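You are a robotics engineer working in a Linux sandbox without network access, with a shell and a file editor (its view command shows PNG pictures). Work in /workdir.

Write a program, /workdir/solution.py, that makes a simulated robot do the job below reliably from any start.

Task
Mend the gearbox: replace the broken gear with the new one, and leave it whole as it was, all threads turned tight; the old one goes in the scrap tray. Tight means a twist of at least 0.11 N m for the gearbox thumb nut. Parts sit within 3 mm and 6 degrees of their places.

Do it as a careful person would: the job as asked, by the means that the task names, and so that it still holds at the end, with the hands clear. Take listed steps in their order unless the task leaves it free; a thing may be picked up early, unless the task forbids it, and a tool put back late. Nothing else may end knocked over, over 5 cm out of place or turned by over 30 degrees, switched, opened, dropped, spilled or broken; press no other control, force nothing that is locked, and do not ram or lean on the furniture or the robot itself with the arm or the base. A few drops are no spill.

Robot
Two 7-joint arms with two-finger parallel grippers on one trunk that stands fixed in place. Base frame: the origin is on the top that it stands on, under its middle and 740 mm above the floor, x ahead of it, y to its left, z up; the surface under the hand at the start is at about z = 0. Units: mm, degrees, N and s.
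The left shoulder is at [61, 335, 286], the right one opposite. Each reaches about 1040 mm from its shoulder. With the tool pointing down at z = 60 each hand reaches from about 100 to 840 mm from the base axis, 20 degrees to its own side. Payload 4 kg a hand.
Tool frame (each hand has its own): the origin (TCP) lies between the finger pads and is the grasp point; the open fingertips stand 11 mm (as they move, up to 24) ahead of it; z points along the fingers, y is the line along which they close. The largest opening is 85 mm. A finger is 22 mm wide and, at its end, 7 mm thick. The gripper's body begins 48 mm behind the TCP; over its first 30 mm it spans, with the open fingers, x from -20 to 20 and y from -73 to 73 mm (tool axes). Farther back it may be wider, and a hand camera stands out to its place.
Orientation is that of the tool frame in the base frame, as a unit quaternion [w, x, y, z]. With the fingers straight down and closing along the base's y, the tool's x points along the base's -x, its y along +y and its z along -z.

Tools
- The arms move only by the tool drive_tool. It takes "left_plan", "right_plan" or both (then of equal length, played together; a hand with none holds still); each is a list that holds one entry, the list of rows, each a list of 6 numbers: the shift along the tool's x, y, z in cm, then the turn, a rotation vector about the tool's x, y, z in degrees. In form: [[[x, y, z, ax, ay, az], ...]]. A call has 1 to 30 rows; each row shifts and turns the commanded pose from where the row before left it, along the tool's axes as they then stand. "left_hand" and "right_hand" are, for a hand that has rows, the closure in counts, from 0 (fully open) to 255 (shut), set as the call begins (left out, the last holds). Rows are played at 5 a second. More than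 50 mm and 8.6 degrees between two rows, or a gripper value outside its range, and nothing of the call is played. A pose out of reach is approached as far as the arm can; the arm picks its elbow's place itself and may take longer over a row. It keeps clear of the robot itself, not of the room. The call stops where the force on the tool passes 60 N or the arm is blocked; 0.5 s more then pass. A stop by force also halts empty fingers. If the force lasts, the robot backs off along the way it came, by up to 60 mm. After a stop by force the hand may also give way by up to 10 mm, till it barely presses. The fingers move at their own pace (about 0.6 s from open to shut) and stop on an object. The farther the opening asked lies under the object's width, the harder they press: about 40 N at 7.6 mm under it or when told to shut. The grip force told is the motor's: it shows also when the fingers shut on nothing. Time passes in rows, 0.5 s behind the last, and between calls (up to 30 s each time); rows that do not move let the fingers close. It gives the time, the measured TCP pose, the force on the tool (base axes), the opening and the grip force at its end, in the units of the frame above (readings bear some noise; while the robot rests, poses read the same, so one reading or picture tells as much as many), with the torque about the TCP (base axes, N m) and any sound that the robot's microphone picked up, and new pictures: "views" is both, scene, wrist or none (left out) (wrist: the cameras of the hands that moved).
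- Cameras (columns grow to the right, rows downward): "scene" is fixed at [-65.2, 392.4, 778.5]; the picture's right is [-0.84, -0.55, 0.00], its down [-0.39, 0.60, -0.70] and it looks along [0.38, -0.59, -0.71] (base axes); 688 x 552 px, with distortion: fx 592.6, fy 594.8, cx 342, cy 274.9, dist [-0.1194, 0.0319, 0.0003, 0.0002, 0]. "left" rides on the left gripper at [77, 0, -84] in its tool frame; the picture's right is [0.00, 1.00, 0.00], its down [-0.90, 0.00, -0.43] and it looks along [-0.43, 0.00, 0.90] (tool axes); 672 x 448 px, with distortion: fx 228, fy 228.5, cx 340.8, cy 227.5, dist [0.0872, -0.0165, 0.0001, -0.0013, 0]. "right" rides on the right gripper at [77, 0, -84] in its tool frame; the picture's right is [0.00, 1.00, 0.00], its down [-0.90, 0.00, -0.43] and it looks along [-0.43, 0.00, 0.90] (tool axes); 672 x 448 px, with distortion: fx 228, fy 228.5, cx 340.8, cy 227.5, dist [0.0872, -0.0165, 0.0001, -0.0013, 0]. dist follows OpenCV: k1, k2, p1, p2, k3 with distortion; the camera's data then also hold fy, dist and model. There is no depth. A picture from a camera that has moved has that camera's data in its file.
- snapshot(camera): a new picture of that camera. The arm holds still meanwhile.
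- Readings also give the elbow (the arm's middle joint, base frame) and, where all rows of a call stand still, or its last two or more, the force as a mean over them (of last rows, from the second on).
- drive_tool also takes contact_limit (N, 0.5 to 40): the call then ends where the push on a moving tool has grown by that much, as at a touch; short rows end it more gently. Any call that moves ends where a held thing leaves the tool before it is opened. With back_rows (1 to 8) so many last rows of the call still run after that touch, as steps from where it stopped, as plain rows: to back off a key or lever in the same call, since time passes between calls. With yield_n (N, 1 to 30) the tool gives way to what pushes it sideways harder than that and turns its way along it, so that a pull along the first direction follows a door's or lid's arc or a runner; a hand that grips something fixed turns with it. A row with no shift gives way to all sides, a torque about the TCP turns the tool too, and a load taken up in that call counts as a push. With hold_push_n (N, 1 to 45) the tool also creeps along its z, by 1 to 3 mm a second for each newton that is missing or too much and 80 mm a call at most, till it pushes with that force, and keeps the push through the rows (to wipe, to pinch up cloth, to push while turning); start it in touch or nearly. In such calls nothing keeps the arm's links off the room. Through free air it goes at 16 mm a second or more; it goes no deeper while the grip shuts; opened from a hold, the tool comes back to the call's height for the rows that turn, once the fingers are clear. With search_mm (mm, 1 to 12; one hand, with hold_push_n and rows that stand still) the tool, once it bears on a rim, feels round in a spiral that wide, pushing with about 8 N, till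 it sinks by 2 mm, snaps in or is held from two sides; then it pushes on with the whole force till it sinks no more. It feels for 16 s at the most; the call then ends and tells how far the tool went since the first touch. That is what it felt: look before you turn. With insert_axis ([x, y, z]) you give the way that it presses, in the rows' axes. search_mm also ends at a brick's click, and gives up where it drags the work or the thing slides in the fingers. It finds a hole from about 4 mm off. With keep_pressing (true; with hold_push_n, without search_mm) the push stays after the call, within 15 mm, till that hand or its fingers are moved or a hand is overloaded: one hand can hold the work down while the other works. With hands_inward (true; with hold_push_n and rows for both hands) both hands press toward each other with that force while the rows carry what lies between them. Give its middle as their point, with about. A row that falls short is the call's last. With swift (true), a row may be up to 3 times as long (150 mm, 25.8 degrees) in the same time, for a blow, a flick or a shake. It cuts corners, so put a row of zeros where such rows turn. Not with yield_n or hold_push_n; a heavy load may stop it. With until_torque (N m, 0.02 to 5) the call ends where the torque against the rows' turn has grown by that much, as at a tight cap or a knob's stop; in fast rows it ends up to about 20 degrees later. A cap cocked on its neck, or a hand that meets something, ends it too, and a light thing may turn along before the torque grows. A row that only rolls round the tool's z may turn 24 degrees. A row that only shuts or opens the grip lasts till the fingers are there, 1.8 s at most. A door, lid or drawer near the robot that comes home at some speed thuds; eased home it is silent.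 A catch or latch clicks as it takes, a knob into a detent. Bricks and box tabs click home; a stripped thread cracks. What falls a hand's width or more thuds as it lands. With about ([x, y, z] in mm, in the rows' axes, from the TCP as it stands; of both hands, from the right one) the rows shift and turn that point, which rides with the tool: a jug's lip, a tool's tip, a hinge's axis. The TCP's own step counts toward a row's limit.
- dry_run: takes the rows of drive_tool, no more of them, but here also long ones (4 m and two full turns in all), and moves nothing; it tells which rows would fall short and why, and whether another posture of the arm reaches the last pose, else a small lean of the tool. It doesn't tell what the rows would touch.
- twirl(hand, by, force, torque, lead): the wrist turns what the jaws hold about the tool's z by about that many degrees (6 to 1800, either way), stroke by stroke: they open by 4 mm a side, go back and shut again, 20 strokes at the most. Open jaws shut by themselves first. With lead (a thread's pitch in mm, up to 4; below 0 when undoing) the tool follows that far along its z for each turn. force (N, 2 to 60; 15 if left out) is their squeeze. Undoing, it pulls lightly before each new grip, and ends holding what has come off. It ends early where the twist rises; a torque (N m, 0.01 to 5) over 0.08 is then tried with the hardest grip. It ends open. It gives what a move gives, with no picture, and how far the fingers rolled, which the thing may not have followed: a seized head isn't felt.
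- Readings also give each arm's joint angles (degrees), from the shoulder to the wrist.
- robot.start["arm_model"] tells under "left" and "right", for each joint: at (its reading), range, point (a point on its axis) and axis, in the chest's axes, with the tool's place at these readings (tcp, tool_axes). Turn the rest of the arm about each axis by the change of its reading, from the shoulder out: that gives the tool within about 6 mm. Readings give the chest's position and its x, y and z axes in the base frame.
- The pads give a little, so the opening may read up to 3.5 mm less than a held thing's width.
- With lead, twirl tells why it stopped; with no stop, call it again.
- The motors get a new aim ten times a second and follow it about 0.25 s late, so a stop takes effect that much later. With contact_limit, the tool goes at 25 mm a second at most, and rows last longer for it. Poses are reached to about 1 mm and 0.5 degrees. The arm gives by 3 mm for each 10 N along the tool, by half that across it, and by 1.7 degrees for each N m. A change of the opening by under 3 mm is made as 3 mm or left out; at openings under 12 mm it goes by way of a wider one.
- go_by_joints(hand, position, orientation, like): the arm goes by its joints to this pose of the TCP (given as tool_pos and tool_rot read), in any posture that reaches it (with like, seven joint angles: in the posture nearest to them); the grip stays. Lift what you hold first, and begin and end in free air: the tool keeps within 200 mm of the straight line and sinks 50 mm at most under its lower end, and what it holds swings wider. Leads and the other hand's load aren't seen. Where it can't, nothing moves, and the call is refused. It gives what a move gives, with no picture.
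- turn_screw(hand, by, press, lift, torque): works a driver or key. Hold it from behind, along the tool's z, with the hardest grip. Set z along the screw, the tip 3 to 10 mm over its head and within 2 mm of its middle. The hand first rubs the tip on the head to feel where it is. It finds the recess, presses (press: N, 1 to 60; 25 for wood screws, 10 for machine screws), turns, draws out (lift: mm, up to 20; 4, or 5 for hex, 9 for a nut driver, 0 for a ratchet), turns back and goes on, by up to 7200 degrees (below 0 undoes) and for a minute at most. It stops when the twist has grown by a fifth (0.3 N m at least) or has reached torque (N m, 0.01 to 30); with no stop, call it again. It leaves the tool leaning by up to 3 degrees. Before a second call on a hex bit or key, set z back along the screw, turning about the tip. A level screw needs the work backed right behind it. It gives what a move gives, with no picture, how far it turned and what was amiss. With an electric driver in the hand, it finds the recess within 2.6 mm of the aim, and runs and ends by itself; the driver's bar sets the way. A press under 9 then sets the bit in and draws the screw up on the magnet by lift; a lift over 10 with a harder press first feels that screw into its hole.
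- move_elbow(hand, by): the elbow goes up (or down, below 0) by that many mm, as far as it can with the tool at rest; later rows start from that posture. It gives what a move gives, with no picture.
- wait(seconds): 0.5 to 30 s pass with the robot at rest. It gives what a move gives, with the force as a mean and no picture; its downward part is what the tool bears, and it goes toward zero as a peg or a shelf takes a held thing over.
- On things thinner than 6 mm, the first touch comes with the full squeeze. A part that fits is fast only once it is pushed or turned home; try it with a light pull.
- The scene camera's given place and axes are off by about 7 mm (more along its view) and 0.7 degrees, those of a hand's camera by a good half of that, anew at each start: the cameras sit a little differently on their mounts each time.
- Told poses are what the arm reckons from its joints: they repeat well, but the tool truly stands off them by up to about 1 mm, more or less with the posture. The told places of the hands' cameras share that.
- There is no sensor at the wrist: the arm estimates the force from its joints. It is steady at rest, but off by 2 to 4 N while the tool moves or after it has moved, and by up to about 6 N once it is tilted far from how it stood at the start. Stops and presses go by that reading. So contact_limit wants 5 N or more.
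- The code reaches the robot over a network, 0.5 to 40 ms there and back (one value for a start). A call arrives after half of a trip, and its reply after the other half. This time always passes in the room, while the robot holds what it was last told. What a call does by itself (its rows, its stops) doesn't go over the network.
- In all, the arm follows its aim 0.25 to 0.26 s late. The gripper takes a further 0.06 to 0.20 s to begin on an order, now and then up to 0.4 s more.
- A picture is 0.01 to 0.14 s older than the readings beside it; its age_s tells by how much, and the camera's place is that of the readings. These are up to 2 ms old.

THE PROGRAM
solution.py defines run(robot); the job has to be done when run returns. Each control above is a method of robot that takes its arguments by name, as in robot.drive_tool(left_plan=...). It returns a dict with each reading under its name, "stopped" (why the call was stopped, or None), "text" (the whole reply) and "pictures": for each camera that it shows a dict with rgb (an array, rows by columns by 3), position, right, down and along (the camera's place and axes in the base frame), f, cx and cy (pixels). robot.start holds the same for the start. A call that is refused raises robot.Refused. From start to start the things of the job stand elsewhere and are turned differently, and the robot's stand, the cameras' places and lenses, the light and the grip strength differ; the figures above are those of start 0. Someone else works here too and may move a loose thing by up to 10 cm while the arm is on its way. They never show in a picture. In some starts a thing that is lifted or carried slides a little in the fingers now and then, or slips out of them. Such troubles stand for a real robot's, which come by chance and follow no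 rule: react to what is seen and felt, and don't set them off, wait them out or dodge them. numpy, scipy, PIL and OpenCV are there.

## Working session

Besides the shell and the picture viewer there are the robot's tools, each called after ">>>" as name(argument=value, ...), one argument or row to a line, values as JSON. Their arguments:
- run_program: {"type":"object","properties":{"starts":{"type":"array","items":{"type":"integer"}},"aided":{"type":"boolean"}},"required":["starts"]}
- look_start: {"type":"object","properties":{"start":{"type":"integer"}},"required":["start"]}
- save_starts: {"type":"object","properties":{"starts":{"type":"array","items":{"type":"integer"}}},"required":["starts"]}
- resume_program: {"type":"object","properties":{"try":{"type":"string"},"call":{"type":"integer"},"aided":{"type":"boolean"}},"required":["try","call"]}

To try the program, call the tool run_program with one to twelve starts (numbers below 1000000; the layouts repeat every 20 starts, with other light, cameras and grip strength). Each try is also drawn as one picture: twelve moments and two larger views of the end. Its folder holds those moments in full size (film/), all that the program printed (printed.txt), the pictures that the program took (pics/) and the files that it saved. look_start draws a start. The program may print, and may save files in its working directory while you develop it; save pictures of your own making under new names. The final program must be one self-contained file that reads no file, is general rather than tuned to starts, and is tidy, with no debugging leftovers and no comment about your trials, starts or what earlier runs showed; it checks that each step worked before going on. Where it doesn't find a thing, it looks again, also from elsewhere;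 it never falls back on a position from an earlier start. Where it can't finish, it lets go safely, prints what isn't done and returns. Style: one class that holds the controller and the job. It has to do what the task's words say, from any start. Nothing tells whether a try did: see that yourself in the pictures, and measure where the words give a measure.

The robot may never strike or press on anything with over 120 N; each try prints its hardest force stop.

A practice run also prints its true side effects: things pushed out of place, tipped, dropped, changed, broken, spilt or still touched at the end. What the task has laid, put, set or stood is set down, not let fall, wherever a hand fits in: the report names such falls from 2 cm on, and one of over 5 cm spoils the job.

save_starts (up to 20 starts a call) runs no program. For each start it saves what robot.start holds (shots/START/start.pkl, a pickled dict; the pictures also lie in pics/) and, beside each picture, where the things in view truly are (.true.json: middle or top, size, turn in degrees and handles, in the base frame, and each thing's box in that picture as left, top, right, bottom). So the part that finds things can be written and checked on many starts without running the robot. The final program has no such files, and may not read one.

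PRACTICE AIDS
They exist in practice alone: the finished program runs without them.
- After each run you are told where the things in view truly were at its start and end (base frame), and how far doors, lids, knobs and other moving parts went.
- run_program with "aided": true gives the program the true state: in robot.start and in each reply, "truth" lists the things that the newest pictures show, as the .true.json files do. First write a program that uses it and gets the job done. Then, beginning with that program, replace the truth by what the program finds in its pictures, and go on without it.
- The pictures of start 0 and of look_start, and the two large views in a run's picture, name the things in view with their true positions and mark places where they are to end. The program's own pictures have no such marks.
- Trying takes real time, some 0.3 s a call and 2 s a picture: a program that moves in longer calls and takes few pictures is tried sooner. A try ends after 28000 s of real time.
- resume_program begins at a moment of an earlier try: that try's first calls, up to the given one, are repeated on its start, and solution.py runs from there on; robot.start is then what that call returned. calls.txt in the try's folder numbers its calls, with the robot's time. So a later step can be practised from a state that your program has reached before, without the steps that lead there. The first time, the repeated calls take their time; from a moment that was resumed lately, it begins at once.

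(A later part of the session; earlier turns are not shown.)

View /workdir/dev/m_scene0.png

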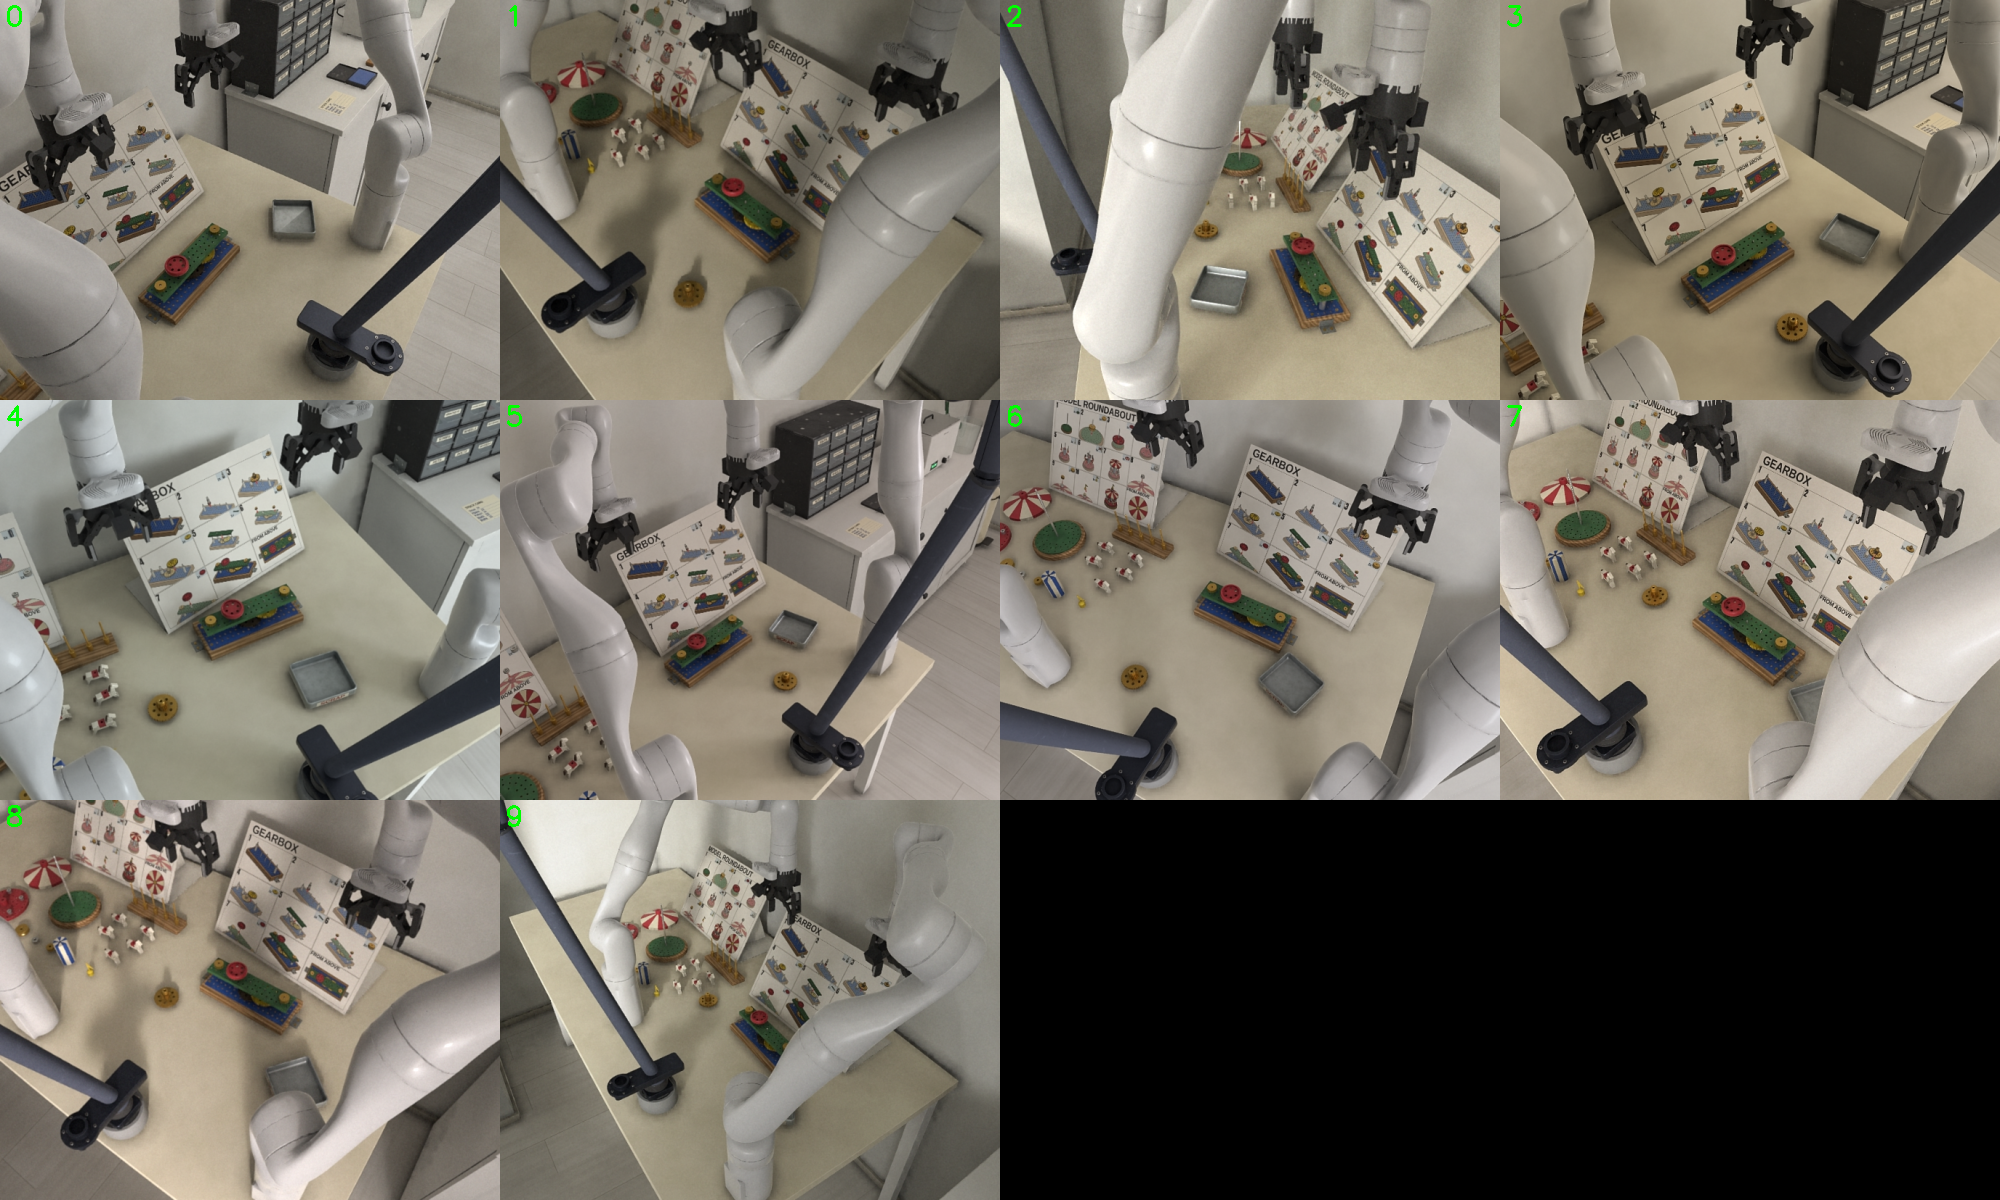

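View /workdir/dev/m_scene1.png

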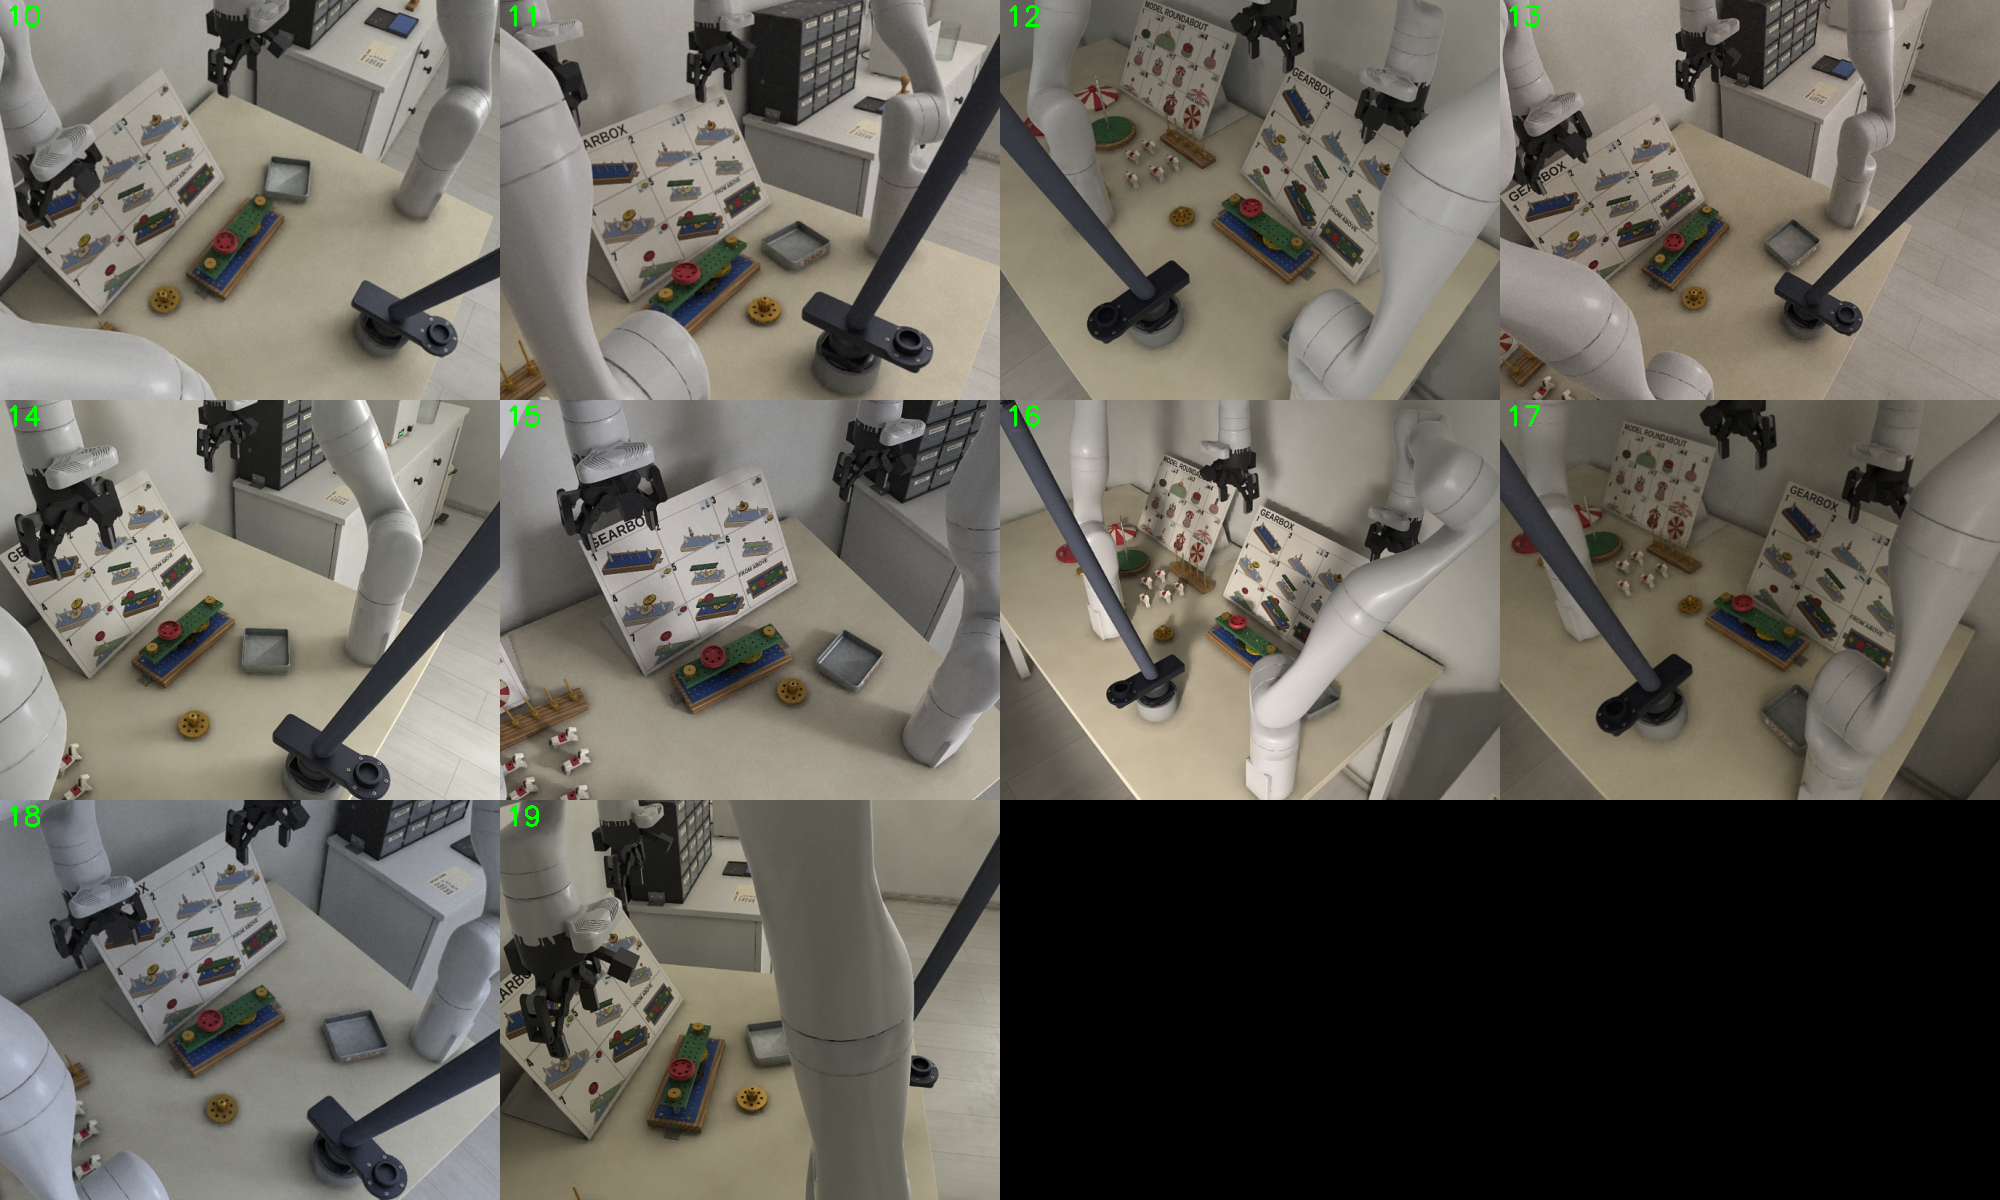

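View /workdir/dev/m_left0.png

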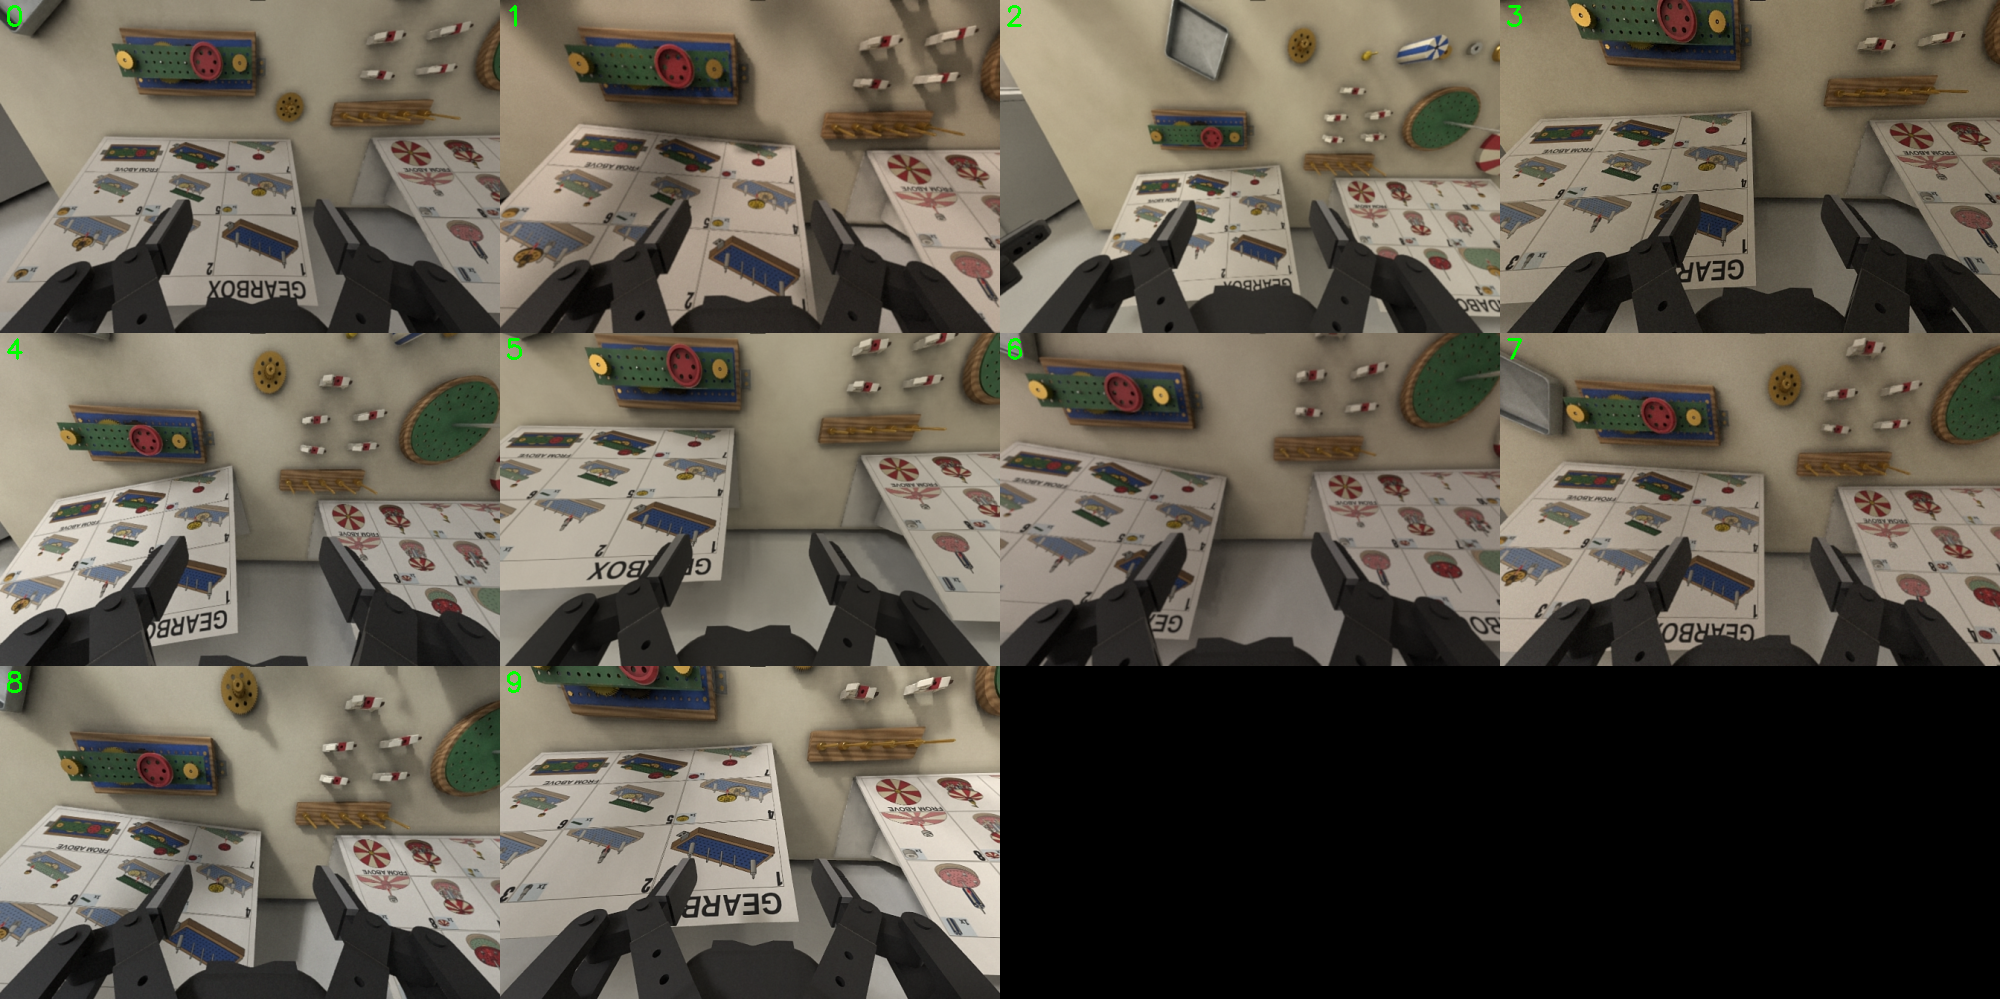

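```bash
cd /workdir; cat > dev/base.py <<'E'
import numpy as np, cv2, pickle
from scipy.spatial.transform import Rotation as Rot
DOWN=np.diag([-1.,1,-1])
def quat(q): return Rot.from_quat([q[1],q[2],q[3],q[0]]).as_matrix()
def Rz(a): return Rot.from_euler('z',a,degrees=True).as_matrix()
def Ry(a): return Rot.from_euler('y',a,degrees=True).as_matrix()
def Rx(a): return Rot.from_euler('x',a,degrees=True).as_matrix()
class B:
    def __init__(s,robot):
        s.r=robot; s.last=robot.start; s.n=0
    def pose(s,h): return np.array(s.last[h+'_tool_pos'],float),quat(s.last[h+'_tool_rot'])
    def note(s,res,h,tag=''):
        s.last=res
        p,R=s.pose(h)
        print(tag,'t',res['time'],h,p,np.round(Rot.from_matrix(R@DOWN).as_rotvec(degrees=True),1),'F',res[h+'_ft_force'],'T',res[h+'_wrist_torque'],'w',res[h+'_grip_width'],res[h+'_gripper_force'],'stop',res['stopped'])
        return res
    def rows(s,h,p,R,step=40,ang=8):
        p0,R0=s.pose(h)
        rv=Rot.from_matrix(R0.T@R).as_rotvec(degrees=True)
        n=max(1,int(np.ceil(max(np.linalg.norm(p-p0)/step,np.linalg.norm(rv)/ang))))
        dR=Rot.from_rotvec(rv/n,degrees=True).as_matrix(); out=[]
        for i in range(n):
            out.append([*map(float,R0.T@(p-p0)/n/10),*map(float,rv/n)]); R0=R0@dR
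        return out
    def go(s,h,p,R=None,grip=None,step=40,ang=8,**k):
        R=s.pose(h)[1] if R is None else R
        rows=s.rows(h,np.array(p,float),R,step,ang)
        while rows:
            a={h+'_plan':[rows[:30]]}; rows=rows[30:]
            if grip is not None: a[h+'_hand']=int(grip)
            res=s.note(s.r.drive_tool(**a,**k),h,'go')
            if res['stopped']: break
        return res
    def grip(s,h,c,n=1):
        return s.note(s.r.drive_tool(**{h+'_plan':[[[0]*6]*n],h+'_hand':int(c)}),h,'grip')
    def snap(s,h,name=None):
        res=s.r.snapshot(camera=h); pic=res['pictures'][h]
        s.n+=1
        pickle.dump({'pic':pic,'truth':res.get('truth'),'pose':s.pose(h if h!='scene' else 'left')},open(f'v_{name or s.n}.pkl','wb'))
        return pic
    def look(s,h,target,dist,R,name=None):
        c=np.array([77,0,-84.]); a=np.array([-.43,0,.903])
        s.go(h,np.array(target)-R@(c+a*dist),R)
        return s.snap(h,name)
E
cat > dev/mk.sh <<'E'
#!/bin/bash
cat /workdir/dev/base.py $1 > /workdir/solution.py
E
chmod +x dev/mk.sh
cat > dev/e1.py <<'E'
def run(robot):
    b=B(robot)
    print(robot.start.get('truth'))
    r=b.go('left',[350,110,300],DOWN); print(r['text']); print(r.keys())
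    R=Ry(-25)@DOWN
    b.go('left',[380,60,240],R)
    b.snap('left','leaf0')
    b.go('left',[440,90,210],R); b.snap('left','leaf1')
    b.go('left',[440,-15,210],R); b.snap('left','leaf2')
    b.go('left',[440,-110,210],R); b.snap('left','leaf3')
    b.go('left',[430,-110,130],R); b.snap('left','leaf4')
    b.go('left',[430,-15,130],R); b.snap('left','leaf5')
    b.go('left',[430,90,130],R); b.snap('left','leaf6')
    b.go('left',[360,89,110],DOWN); b.snap('left','g1')
    b.go('left',[360,38,120],DOWN); b.snap('left','g2')
    b.go('left',[360,-38,120],DOWN); b.snap('left','g3')
    b.go('left',[360,-89,110],DOWN); b.snap('left','g4')
    b.go('left',[270,0,120],DOWN);
    b.go('left',[265,0,35],DOWN); b.snap('left','s1')
    b.go('left',[265,60,35],DOWN); b.snap('left','s2')
    b.go('left',[265,-60,35],DOWN); b.snap('left','s3')
    b.go('left',[270,0,120],DOWN);
    b.go('left',[400,187,120],DOWN);
    b.go('left',[400,187,60],DOWN);b.snap('left','n1')
    b.go('left',[360,187,40],DOWN);b.snap('left','n2')
    b.go('left',[360,187,200],DOWN)
E
dev/mk.sh dev/e1.py
```

```text
(no output)
```

>>> run_program(
  starts=[0],
  aided=true,
)

```text
start 0: the program ran to its end; ended at 25 s after 37 calls; force stops 0; side effects: none; picture: runs/002_start0/film.png
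truly, at the start (base frame, mm): steel pinion middle [338.0, 38.0, 49.0], turned -90.0 degrees; new gear middle [412.0, 187.0, 18.0], turned -40.0 degrees; yellow gear middle [338.0, -38.0, 40.0], turned -90.0 degrees; green top plate middle [338.0, 0.0, 55.0], turned -90.0 degrees; gearbox thumb nut middle [338.0, 89.0, 66.0], turned -90.0 degrees; gearbox thumb nut middle [338.0, -89.0, 66.0], turned -90.0 degrees; red handwheel middle [338.0, 38.0, 74.0], turned -90.0 degrees; broken gear middle [338.0, 0.0, 40.0], turned -90.0 degrees; scrap tray top [233.0, -262.0, 4.0], turned -57.0 degrees; leaflet middle [575.0, -15.0, 133.0], turned -91.0 degrees; brass pole middle [428.0, 299.0, 47.0], turned -90.0 degrees; brass pole middle [428.0, 337.0, 47.0], turned -90.0 degrees; scrap tray middle [233.0, -262.0, 12.0], turned -57.0 degrees; white horse middle [358.0, 344.0, 22.0], turned -97.0 degrees; brass pole middle [428.0, 375.0, 47.0], turned -90.0 degrees; white horse middle [303.0, 340.0, 22.0], turned -87.0 degrees
truly, at the end (base frame, mm): steel pinion middle [338.0, 38.0, 49.0], turned -90.0 degrees; new gear middle [412.0, 187.0, 18.0], turned -40.0 degrees; yellow gear middle [338.0, -38.0, 40.0], turned -90.0 degrees; green top plate middle [338.0, 0.0, 55.0], turned -90.0 degrees; gearbox thumb nut middle [338.0, 89.0, 66.0], turned -90.0 degrees; gearbox thumb nut middle [338.0, -89.0, 66.0], turned -90.0 degrees; red handwheel middle [338.0, 38.0, 74.0], turned -90.0 degrees; broken gear middle [338.0, 0.0, 40.0], turned -90.0 degrees; scrap tray top [233.0, -262.0, 4.0], turned -57.0 degrees; brass pole middle [428.0, 337.0, 47.0], turned -90.0 degrees; white horse middle [358.0, 344.0, 22.0], turned -97.0 degrees; white horse middle [303.0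, 340.0, 22.0], turned -87.0 degrees; brass pole middle [428.0, 375.0, 47.0], turned -90.0 degrees; pole block middle [428.0, 375.0, 7.0], turned -90.0 degrees; brass pole middle [428.0, 413.0, 47.0], turned -90.0 degrees; leaflet middle [575.0, -15.0, 133.0], turned -91.0 degrees
orce', 'right_wrist_torque', 'right_grip_width', 'right_gripper_force', 'right_joint angles', 'right_elbow', "left joints allow a turn about the tool's z of", 'chest position', 'chest axes', 'truth', 'pictures'])
go t 2.6 left [380.1  59.6 240. ] [  0.  -24.7   0.1] F [-1.8, -0.6, 0.3] T [0.09, -0.04, 0.07] w 85.3 0.1 stop None
go t 3.6 left [440.   90.8 209.5] [  0.  -24.7  -0.1] F [-2.2, -1.5, 1.1] T [0.21, -0.1, 0.09] w 85.3 0.1 stop None
go t 4.9 left [440. -16. 210.] [  0.2 -25.2  -0.1] F [-0.4, -0.8, 1.3] T [0.07, 0.01, 0.13] w 85.3 0.0 stop None
go t 6.0 left [ 439.9 -109.8  210.9] [ -0.1 -25.3   0.1] F [-1.3, -0.2, 1.2] T [0.07, -0.05, -0.05] w 85.3 0.0 stop None
go t 7.1 left [ 430.6 -109.8  130.1] [ -0.2 -25.   -0.1] F [-1.9, -0.2, 0.0] T [0.06, -0.37, 0.03] w 85.3 0.1 stop None
go t 8.3 left [429.5 -15.3 130.2] [ -0.1 -25.   -0.2] F [-0.6, -2.9, 0.1] T [0.43, -0.14, 0.17] w 85.3 0.0 stop None
go t 9.6 left [428.9  90.3 130. ] [  0.1 -24.8   0.3] F [0.1, -3.0, 1.0] T [0.42, -0.01, 0.24] w 85.3 0.1 stop None
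go t 10.9 left [360.6  89.  110.1] [ 0.  -0.2  0. ] F [0.0, -0.7, 0.6] T [0.15, 0.04, 0.05] w 85.3 0.1 stop None
go t 11.9 left [359.5  38.3 118.8] [0.2 0.  0. ] F [-0.5, 0.2, 0.7] T [0.08, -0.01, -0.02] w 85.3 0.1 stop None
go t 13.0 left [360.3 -38.4 120.2] [0.1 0.  0. ] F [-0.2, -0.4, 1.4] T [0.14, 0.08, -0.03] w 85.3 0.0 stop None
go t 13.9 left [359.6 -88.8 110.1] [0.2 0.  0. ] F [-1.5, 0.0, 1.3] T [0.03, -0.1, 0.07] w 85.3 0.1 stop None
go t 15.2 left [270.7   1.1 120.3] [-0.7 -0.1  0. ] F [-0.1, -0.7, 1.5] T [0.24, 0.09, -0.06] w 85.3 0.1 stop None
go t 16.4 left [264.1  -1.1  34.8] [0.3 0.3 0. ] F [-1.2, -0.1, 2.7] T [0.07, -0.09, 0.01] w 85.3 0.2 stop None
go t 17.3 left [264.8  60.8  35.1] [-0.1 -0.1 -0.1] F [-0.1, -0.8, 0.6] T [0.2, -0.04, -0.19] w 85.3 0.2 stop None
go t 18.6 left [265.  -60.   34.4] [ 0.3  0.  -0.1] F [0.1, 0.9, 1.9] T [-0.03, 0.11, 0.0] w 85.3 0.0 stop None
go t 19.8 left [269.8   0.6 120.3] [-0.5  0.1  0.3] F [-0.6, -1.2, 1.3] T [0.22, -0.02, -0.07] w 85.3 0.0 stop None
go t 21.5 left [401.2 186.8 120.8] [0. 0. 0.] F [-1.7, -0.9, 1.1] T [0.28, -0.26, 0.0] w 85.3 0.1 stop None
go t 22.4 left [399.9 186.8  59.2] [ 0.1  0.  -0.2] F [-2.2, -0.2, 2.2] T [0.19, -0.26, 0.12] w 85.3 0.0 stop None
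go t 23.3 left [359.9 187.1  40.7] [ 0.2 -0.2  0.2] F [0.2, 0.4, 2.9] T [-0.06, -0.01, 0.11] w 85.3 0.1 stop None
go t 24.7 left [359.8 187.8 199.5] [-0.2 -0.2 -0.3] F [-0.1, -0.1, 2.0] T [0.06, 0.07, 0.0] w 85.3 0.1 stop None
```

```bash
cd /workdir; ls -R runs/002_start0 | head -90; head -40 runs/002_start0/printed.txt | cut -c1-600; cat runs/002_start0/calls.txt | head
```

```text
runs/002_start0:
calls.txt
film
film.png
pics
printed.txt
solution.py
v_g1.pkl
v_g2.pkl
v_g3.pkl
v_g4.pkl
v_leaf0.pkl
v_leaf1.pkl
v_leaf2.pkl
v_leaf3.pkl
v_leaf4.pkl
v_leaf5.pkl
v_leaf6.pkl
v_n1.pkl
v_n2.pkl
v_s1.pkl
v_s2.pkl
v_s3.pkl

runs/002_start0/film:
00_0s.png
01_0s.png
02_6s.png
03_6s.png
04_12s.png
05_12s.png
06_17s.png
07_17s.png
08_22s.png
09_22s.png
10_25s.png
11_25s.png

runs/002_start0/pics:
000_left.json
000_left.png
000_right.json
000_right.png
000_scene.json
000_scene.png
003_left.json
003_left.png
005_left.json
005_left.png
007_left.json
007_left.png
010_left.json
010_left.png
012_left.json
012_left.png
014_left.json
014_left.png
016_left.json
016_left.png
018_left.json
018_left.png
021_left.json
021_left.png
023_left.json
023_left.png
025_left.json
025_left.png
028_left.json
028_left.png
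031_left.json
031_left.png
033_left.json
033_left.png
038_left.json
038_left.png
040_left.json
040_left.png
[{'name': 'steel pinion', 'centre': [338.0, 38.0, 49.0], 'size': [18.0, 18.0, 55.0], 'yaw': -90.0, 'tilt': 0, 'foot_top_z': [22.0, 77.0]}, {'name': 'new gear', 'centre': [412.0, 187.0, 18.0], 'size': [56.0, 56.0, 36.0], 'yaw': -40.0, 'tilt': 0, 'foot_top_z': [0.0, 36.0]}, {'name': 'yellow gear', 'centre': [338.0, -38.0, 40.0], 'size': [56.0, 56.0, 36.0], 'yaw': -90.0, 'tilt': 0, 'foot_top_z': [22.0, 58.0]}, {'name': 'green top plate', 'centre': [338.0, 0.0, 55.0], 'size': [216.0, 44.0, 10.0], 'yaw': -90.0, 'tilt': 0, 'foot_top_z': [51.0, 60.0]}, {'name': 'gearbox thumb nut', 'centre': [338.0, 
go t 1.1 left [349.5 110.1 300.3] [ 0.  -0.2  0. ] F [0.1, -2.1, 1.1] T [0.41, 0.04, 0.0] w 85.3 0.2 stop None
time: 1.1
left_tool_pos: [349.5, 110.1, 300.3]
left_tool_rot: [0.002, 0.0, 1.0, 0.0]
left_ft_force: [0.1, -2.1, 1.1]
left_wrist_torque: [0.41, 0.04, 0.0]
left_grip_width: 85.3
left_gripper_force: 0.2
left_joint angles: [7.0, 11.3, -36.3, 97.6, 7.1, 73.2, 135.2]
left_elbow: [139.1, 327.1, 699.0]
right_tool_pos: [480.8, -252.1, 280.1]
right_tool_rot: [0.0, 0.0, 1.0, 0.0]
right_ft_force: [0.1, 0.1, 0.1]
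right_wrist_torque: [0.0, -0.01, 0.0]
right_grip_width: 85.3
right_gripper_force: 0.2
right_joint angles: [-31.6, 33.3, -69.3, 88.6, 31.4, 80.0, 140.0]
right_elbow: [246.8, -456.1, 641.1]
left joints allow a turn about the tool's z of: [40.0, -320.0]
chest position: [-0.0, 0.0, 285.7]
chest axes: [[1.0, 0.0, 0.0], [0.0, 1.0, 0.0], [0.0, 0.0, 1.0]]
dict_keys(['stopped', 'text', 'time', 'left_tool_pos', 'left_tool_rot', 'left_ft_force', 'left_wrist_torque', 'left_grip_width', 'left_gripper_force', 'left_joint angles', 'left_elbow', 'right_tool_pos', 'right_tool_rot', 'right_ft_force', 'right_wrist_torque', 'right_grip_width', 'right_gripper_force', 'right_joint angles', 'right_elbow', "left joints allow a turn about the tool's z of", 'chest position', 'chest axes', 'truth', 'pictures'])
go t 2.6 left [380.1  59.6 240. ] [  0.  -24.7   0.1] F [-1.8, -0.6, 0.3] T [0.09, -0.04, 0.07] w 85.3 0.1 stop None
go t 3.6 left [440.   90.8 209.5] [  0.  -24.7  -0.1] F [-2.2, -1.5, 1.1] T [0.21, -0.1, 0.09] w 85.3 0.1 stop None
go t 4.9 left [440. -16. 210.] [  0.2 -25.2  -0.1] F [-0.4, -0.8, 1.3] T [0.07, 0.01, 0.13] w 85.3 0.0 stop None
go t 6.0 left [ 439.9 -109.8  210.9] [ -0.1 -25.3   0.1] F [-1.3, -0.2, 1.2] T [0.07, -0.05, -0.05] w 85.3 0.0 stop None
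go t 7.1 left [ 430.6 -109.8  130.1] [ -0.2 -25.   -0.1] F [-1.9, -0.2, 0.0] T [0.06, -0.37, 0.03] w 85.3 0.1 stop None
go t 8.3 left [429.5 -15.3 130.2] [ -0.1 -25.   -0.2] F [-0.6, -2.9, 0.1] T [0.43, -0.14, 0.17] w 85.3 0.0 stop None
go t 9.6 left [428.9  90.3 130. ] [  0.1 -24.8   0.3] F [0.1, -3.0, 1.0] T [0.42, -0.01, 0.24] w 85.3 0.1 stop None
go t 10.9 left [360.6  89.  110.1] [ 0.  -0.2  0. ] F [0.0, -0.7, 0.6] T [0.15, 0.04, 0.05] w 85.3 0.1 stop None
go t 11.9 left [359.5  38.3 118.8] [0.2 0.  0. ] F [-0.5, 0.2, 0.7] T [0.08, -0.01, -0.02] w 85.3 0.1 stop None
go t 13.0 left [360.3 -38.4 120.2] [0.1 0.  0. ] F [-0.2, -0.4, 1.4] T [0.14, 0.08, -0.03] w 85.3 0.0 stop None
go t 13.9 left [359.6 -88.8 110.1] [0.2 0.  0. ] F [-1.5, 0.0, 1.3] T [0.03, -0.1, 0.07] w 85.3 0.1 stop None
go t 15.2 left [270.7   1.1 120.3] [-0.7 -0.1  0. ] F [-0.1, -0.7, 1.5] T [0.24, 0.09, -0.06] w 85.3 0.1 stop None
go t 16.4 left [264.1  -1.1  34.8] [0.3 0.3 0. ] F [-1.2, -0.1, 2.7] T [0.07, -0.09, 0.01] w 85.3 0.2 stop None
go t 17.3 left [264.8  60.8  35.1] [-0.1 -0.1 -0.1] F [-0.1, -0.8, 0.6] T [0.2, -0.04, -0.19] w 85.3 0.2 stop None
go t 18.6 left [265.  -60.   34.4] [ 0.3  0.  -0.1] F [0.1, 0.9, 1.9] T [-0.03, 0.11, 0.0] w 85.3 0.0 stop None
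go t 19.8 left [269.8   0.6 120.3] [-0.5  0.1  0.3] F [-0.6, -1.2, 1.3] T [0.22, -0.02, -0.07] w 85.3 0.0 stop None
go t 21.5 left [401.2 186.8 120.8] [0. 0. 0.] F [-1.7, -0.9, 1.1] T [0.28, -0.26, 0.0] w 85.3 0.1 stop None
1 1.1 s drive_tool
2 2.6 s drive_tool
3 2.7 s snapshot
4 3.6 s drive_tool
5 3.6 s snapshot
6 4.9 s drive_tool
7 4.9 s snapshot
8 6.0 s drive_tool
9 6.0 s snapshot
10 7.1 s drive_tool
```

```bash
cd /workdir; cat > dev/show.py <<'E'
import sys,pickle,cv2,numpy as np
# show.py run out cols scale rot names...
run,out,cols,scale,rot=sys.argv[1],sys.argv[2],int(sys.argv[3]),float(sys.argv[4]),int(sys.argv[5])
ims=[]
for n in sys.argv[6:]:
    crop=None
    if ':' in n: n,c=n.split(':'); crop=list(map(int,c.split(',')))
    if n.endswith('.png'): im=cv2.imread(f'{run}/{n}')
    else: im=pickle.load(open(f'{run}/v_{n}.pkl','rb'))['pic']['rgb'][:,:,::-1]
    if crop: im=im[crop[1]:crop[3],crop[0]:crop[2]]
    if rot: im=im[::-1,::-1]
    im=cv2.resize(np.ascontiguousarray(im),None,fx=scale,fy=scale,interpolation=cv2.INTER_CUBIC)
    im=(255*(im/255.)**0.8).astype(np.uint8)
    cv2.putText(im,n,(5,18),0,0.6,(0,255,0),1); ims.append(im)
while len(ims)%cols: ims.append(ims[0]*0)
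cv2.imwrite(out,np.vstack([np.hstack(ims[i:i+cols]) for i in range(0,len(ims),cols)]))
E
python3 dev/show.py runs/002_start0 dev/a.png 2 1.4 1 leaf1 leaf3 leaf4 leaf6;python3 dev/show.py runs/002_start0 dev/b.png 2 1.4 1 g1 g2 g3 g4;python3 dev/show.py runs/002_start0 dev/c.png 2 1.4 1 s1 s2 n1 n2
```

```text
(no output)
```

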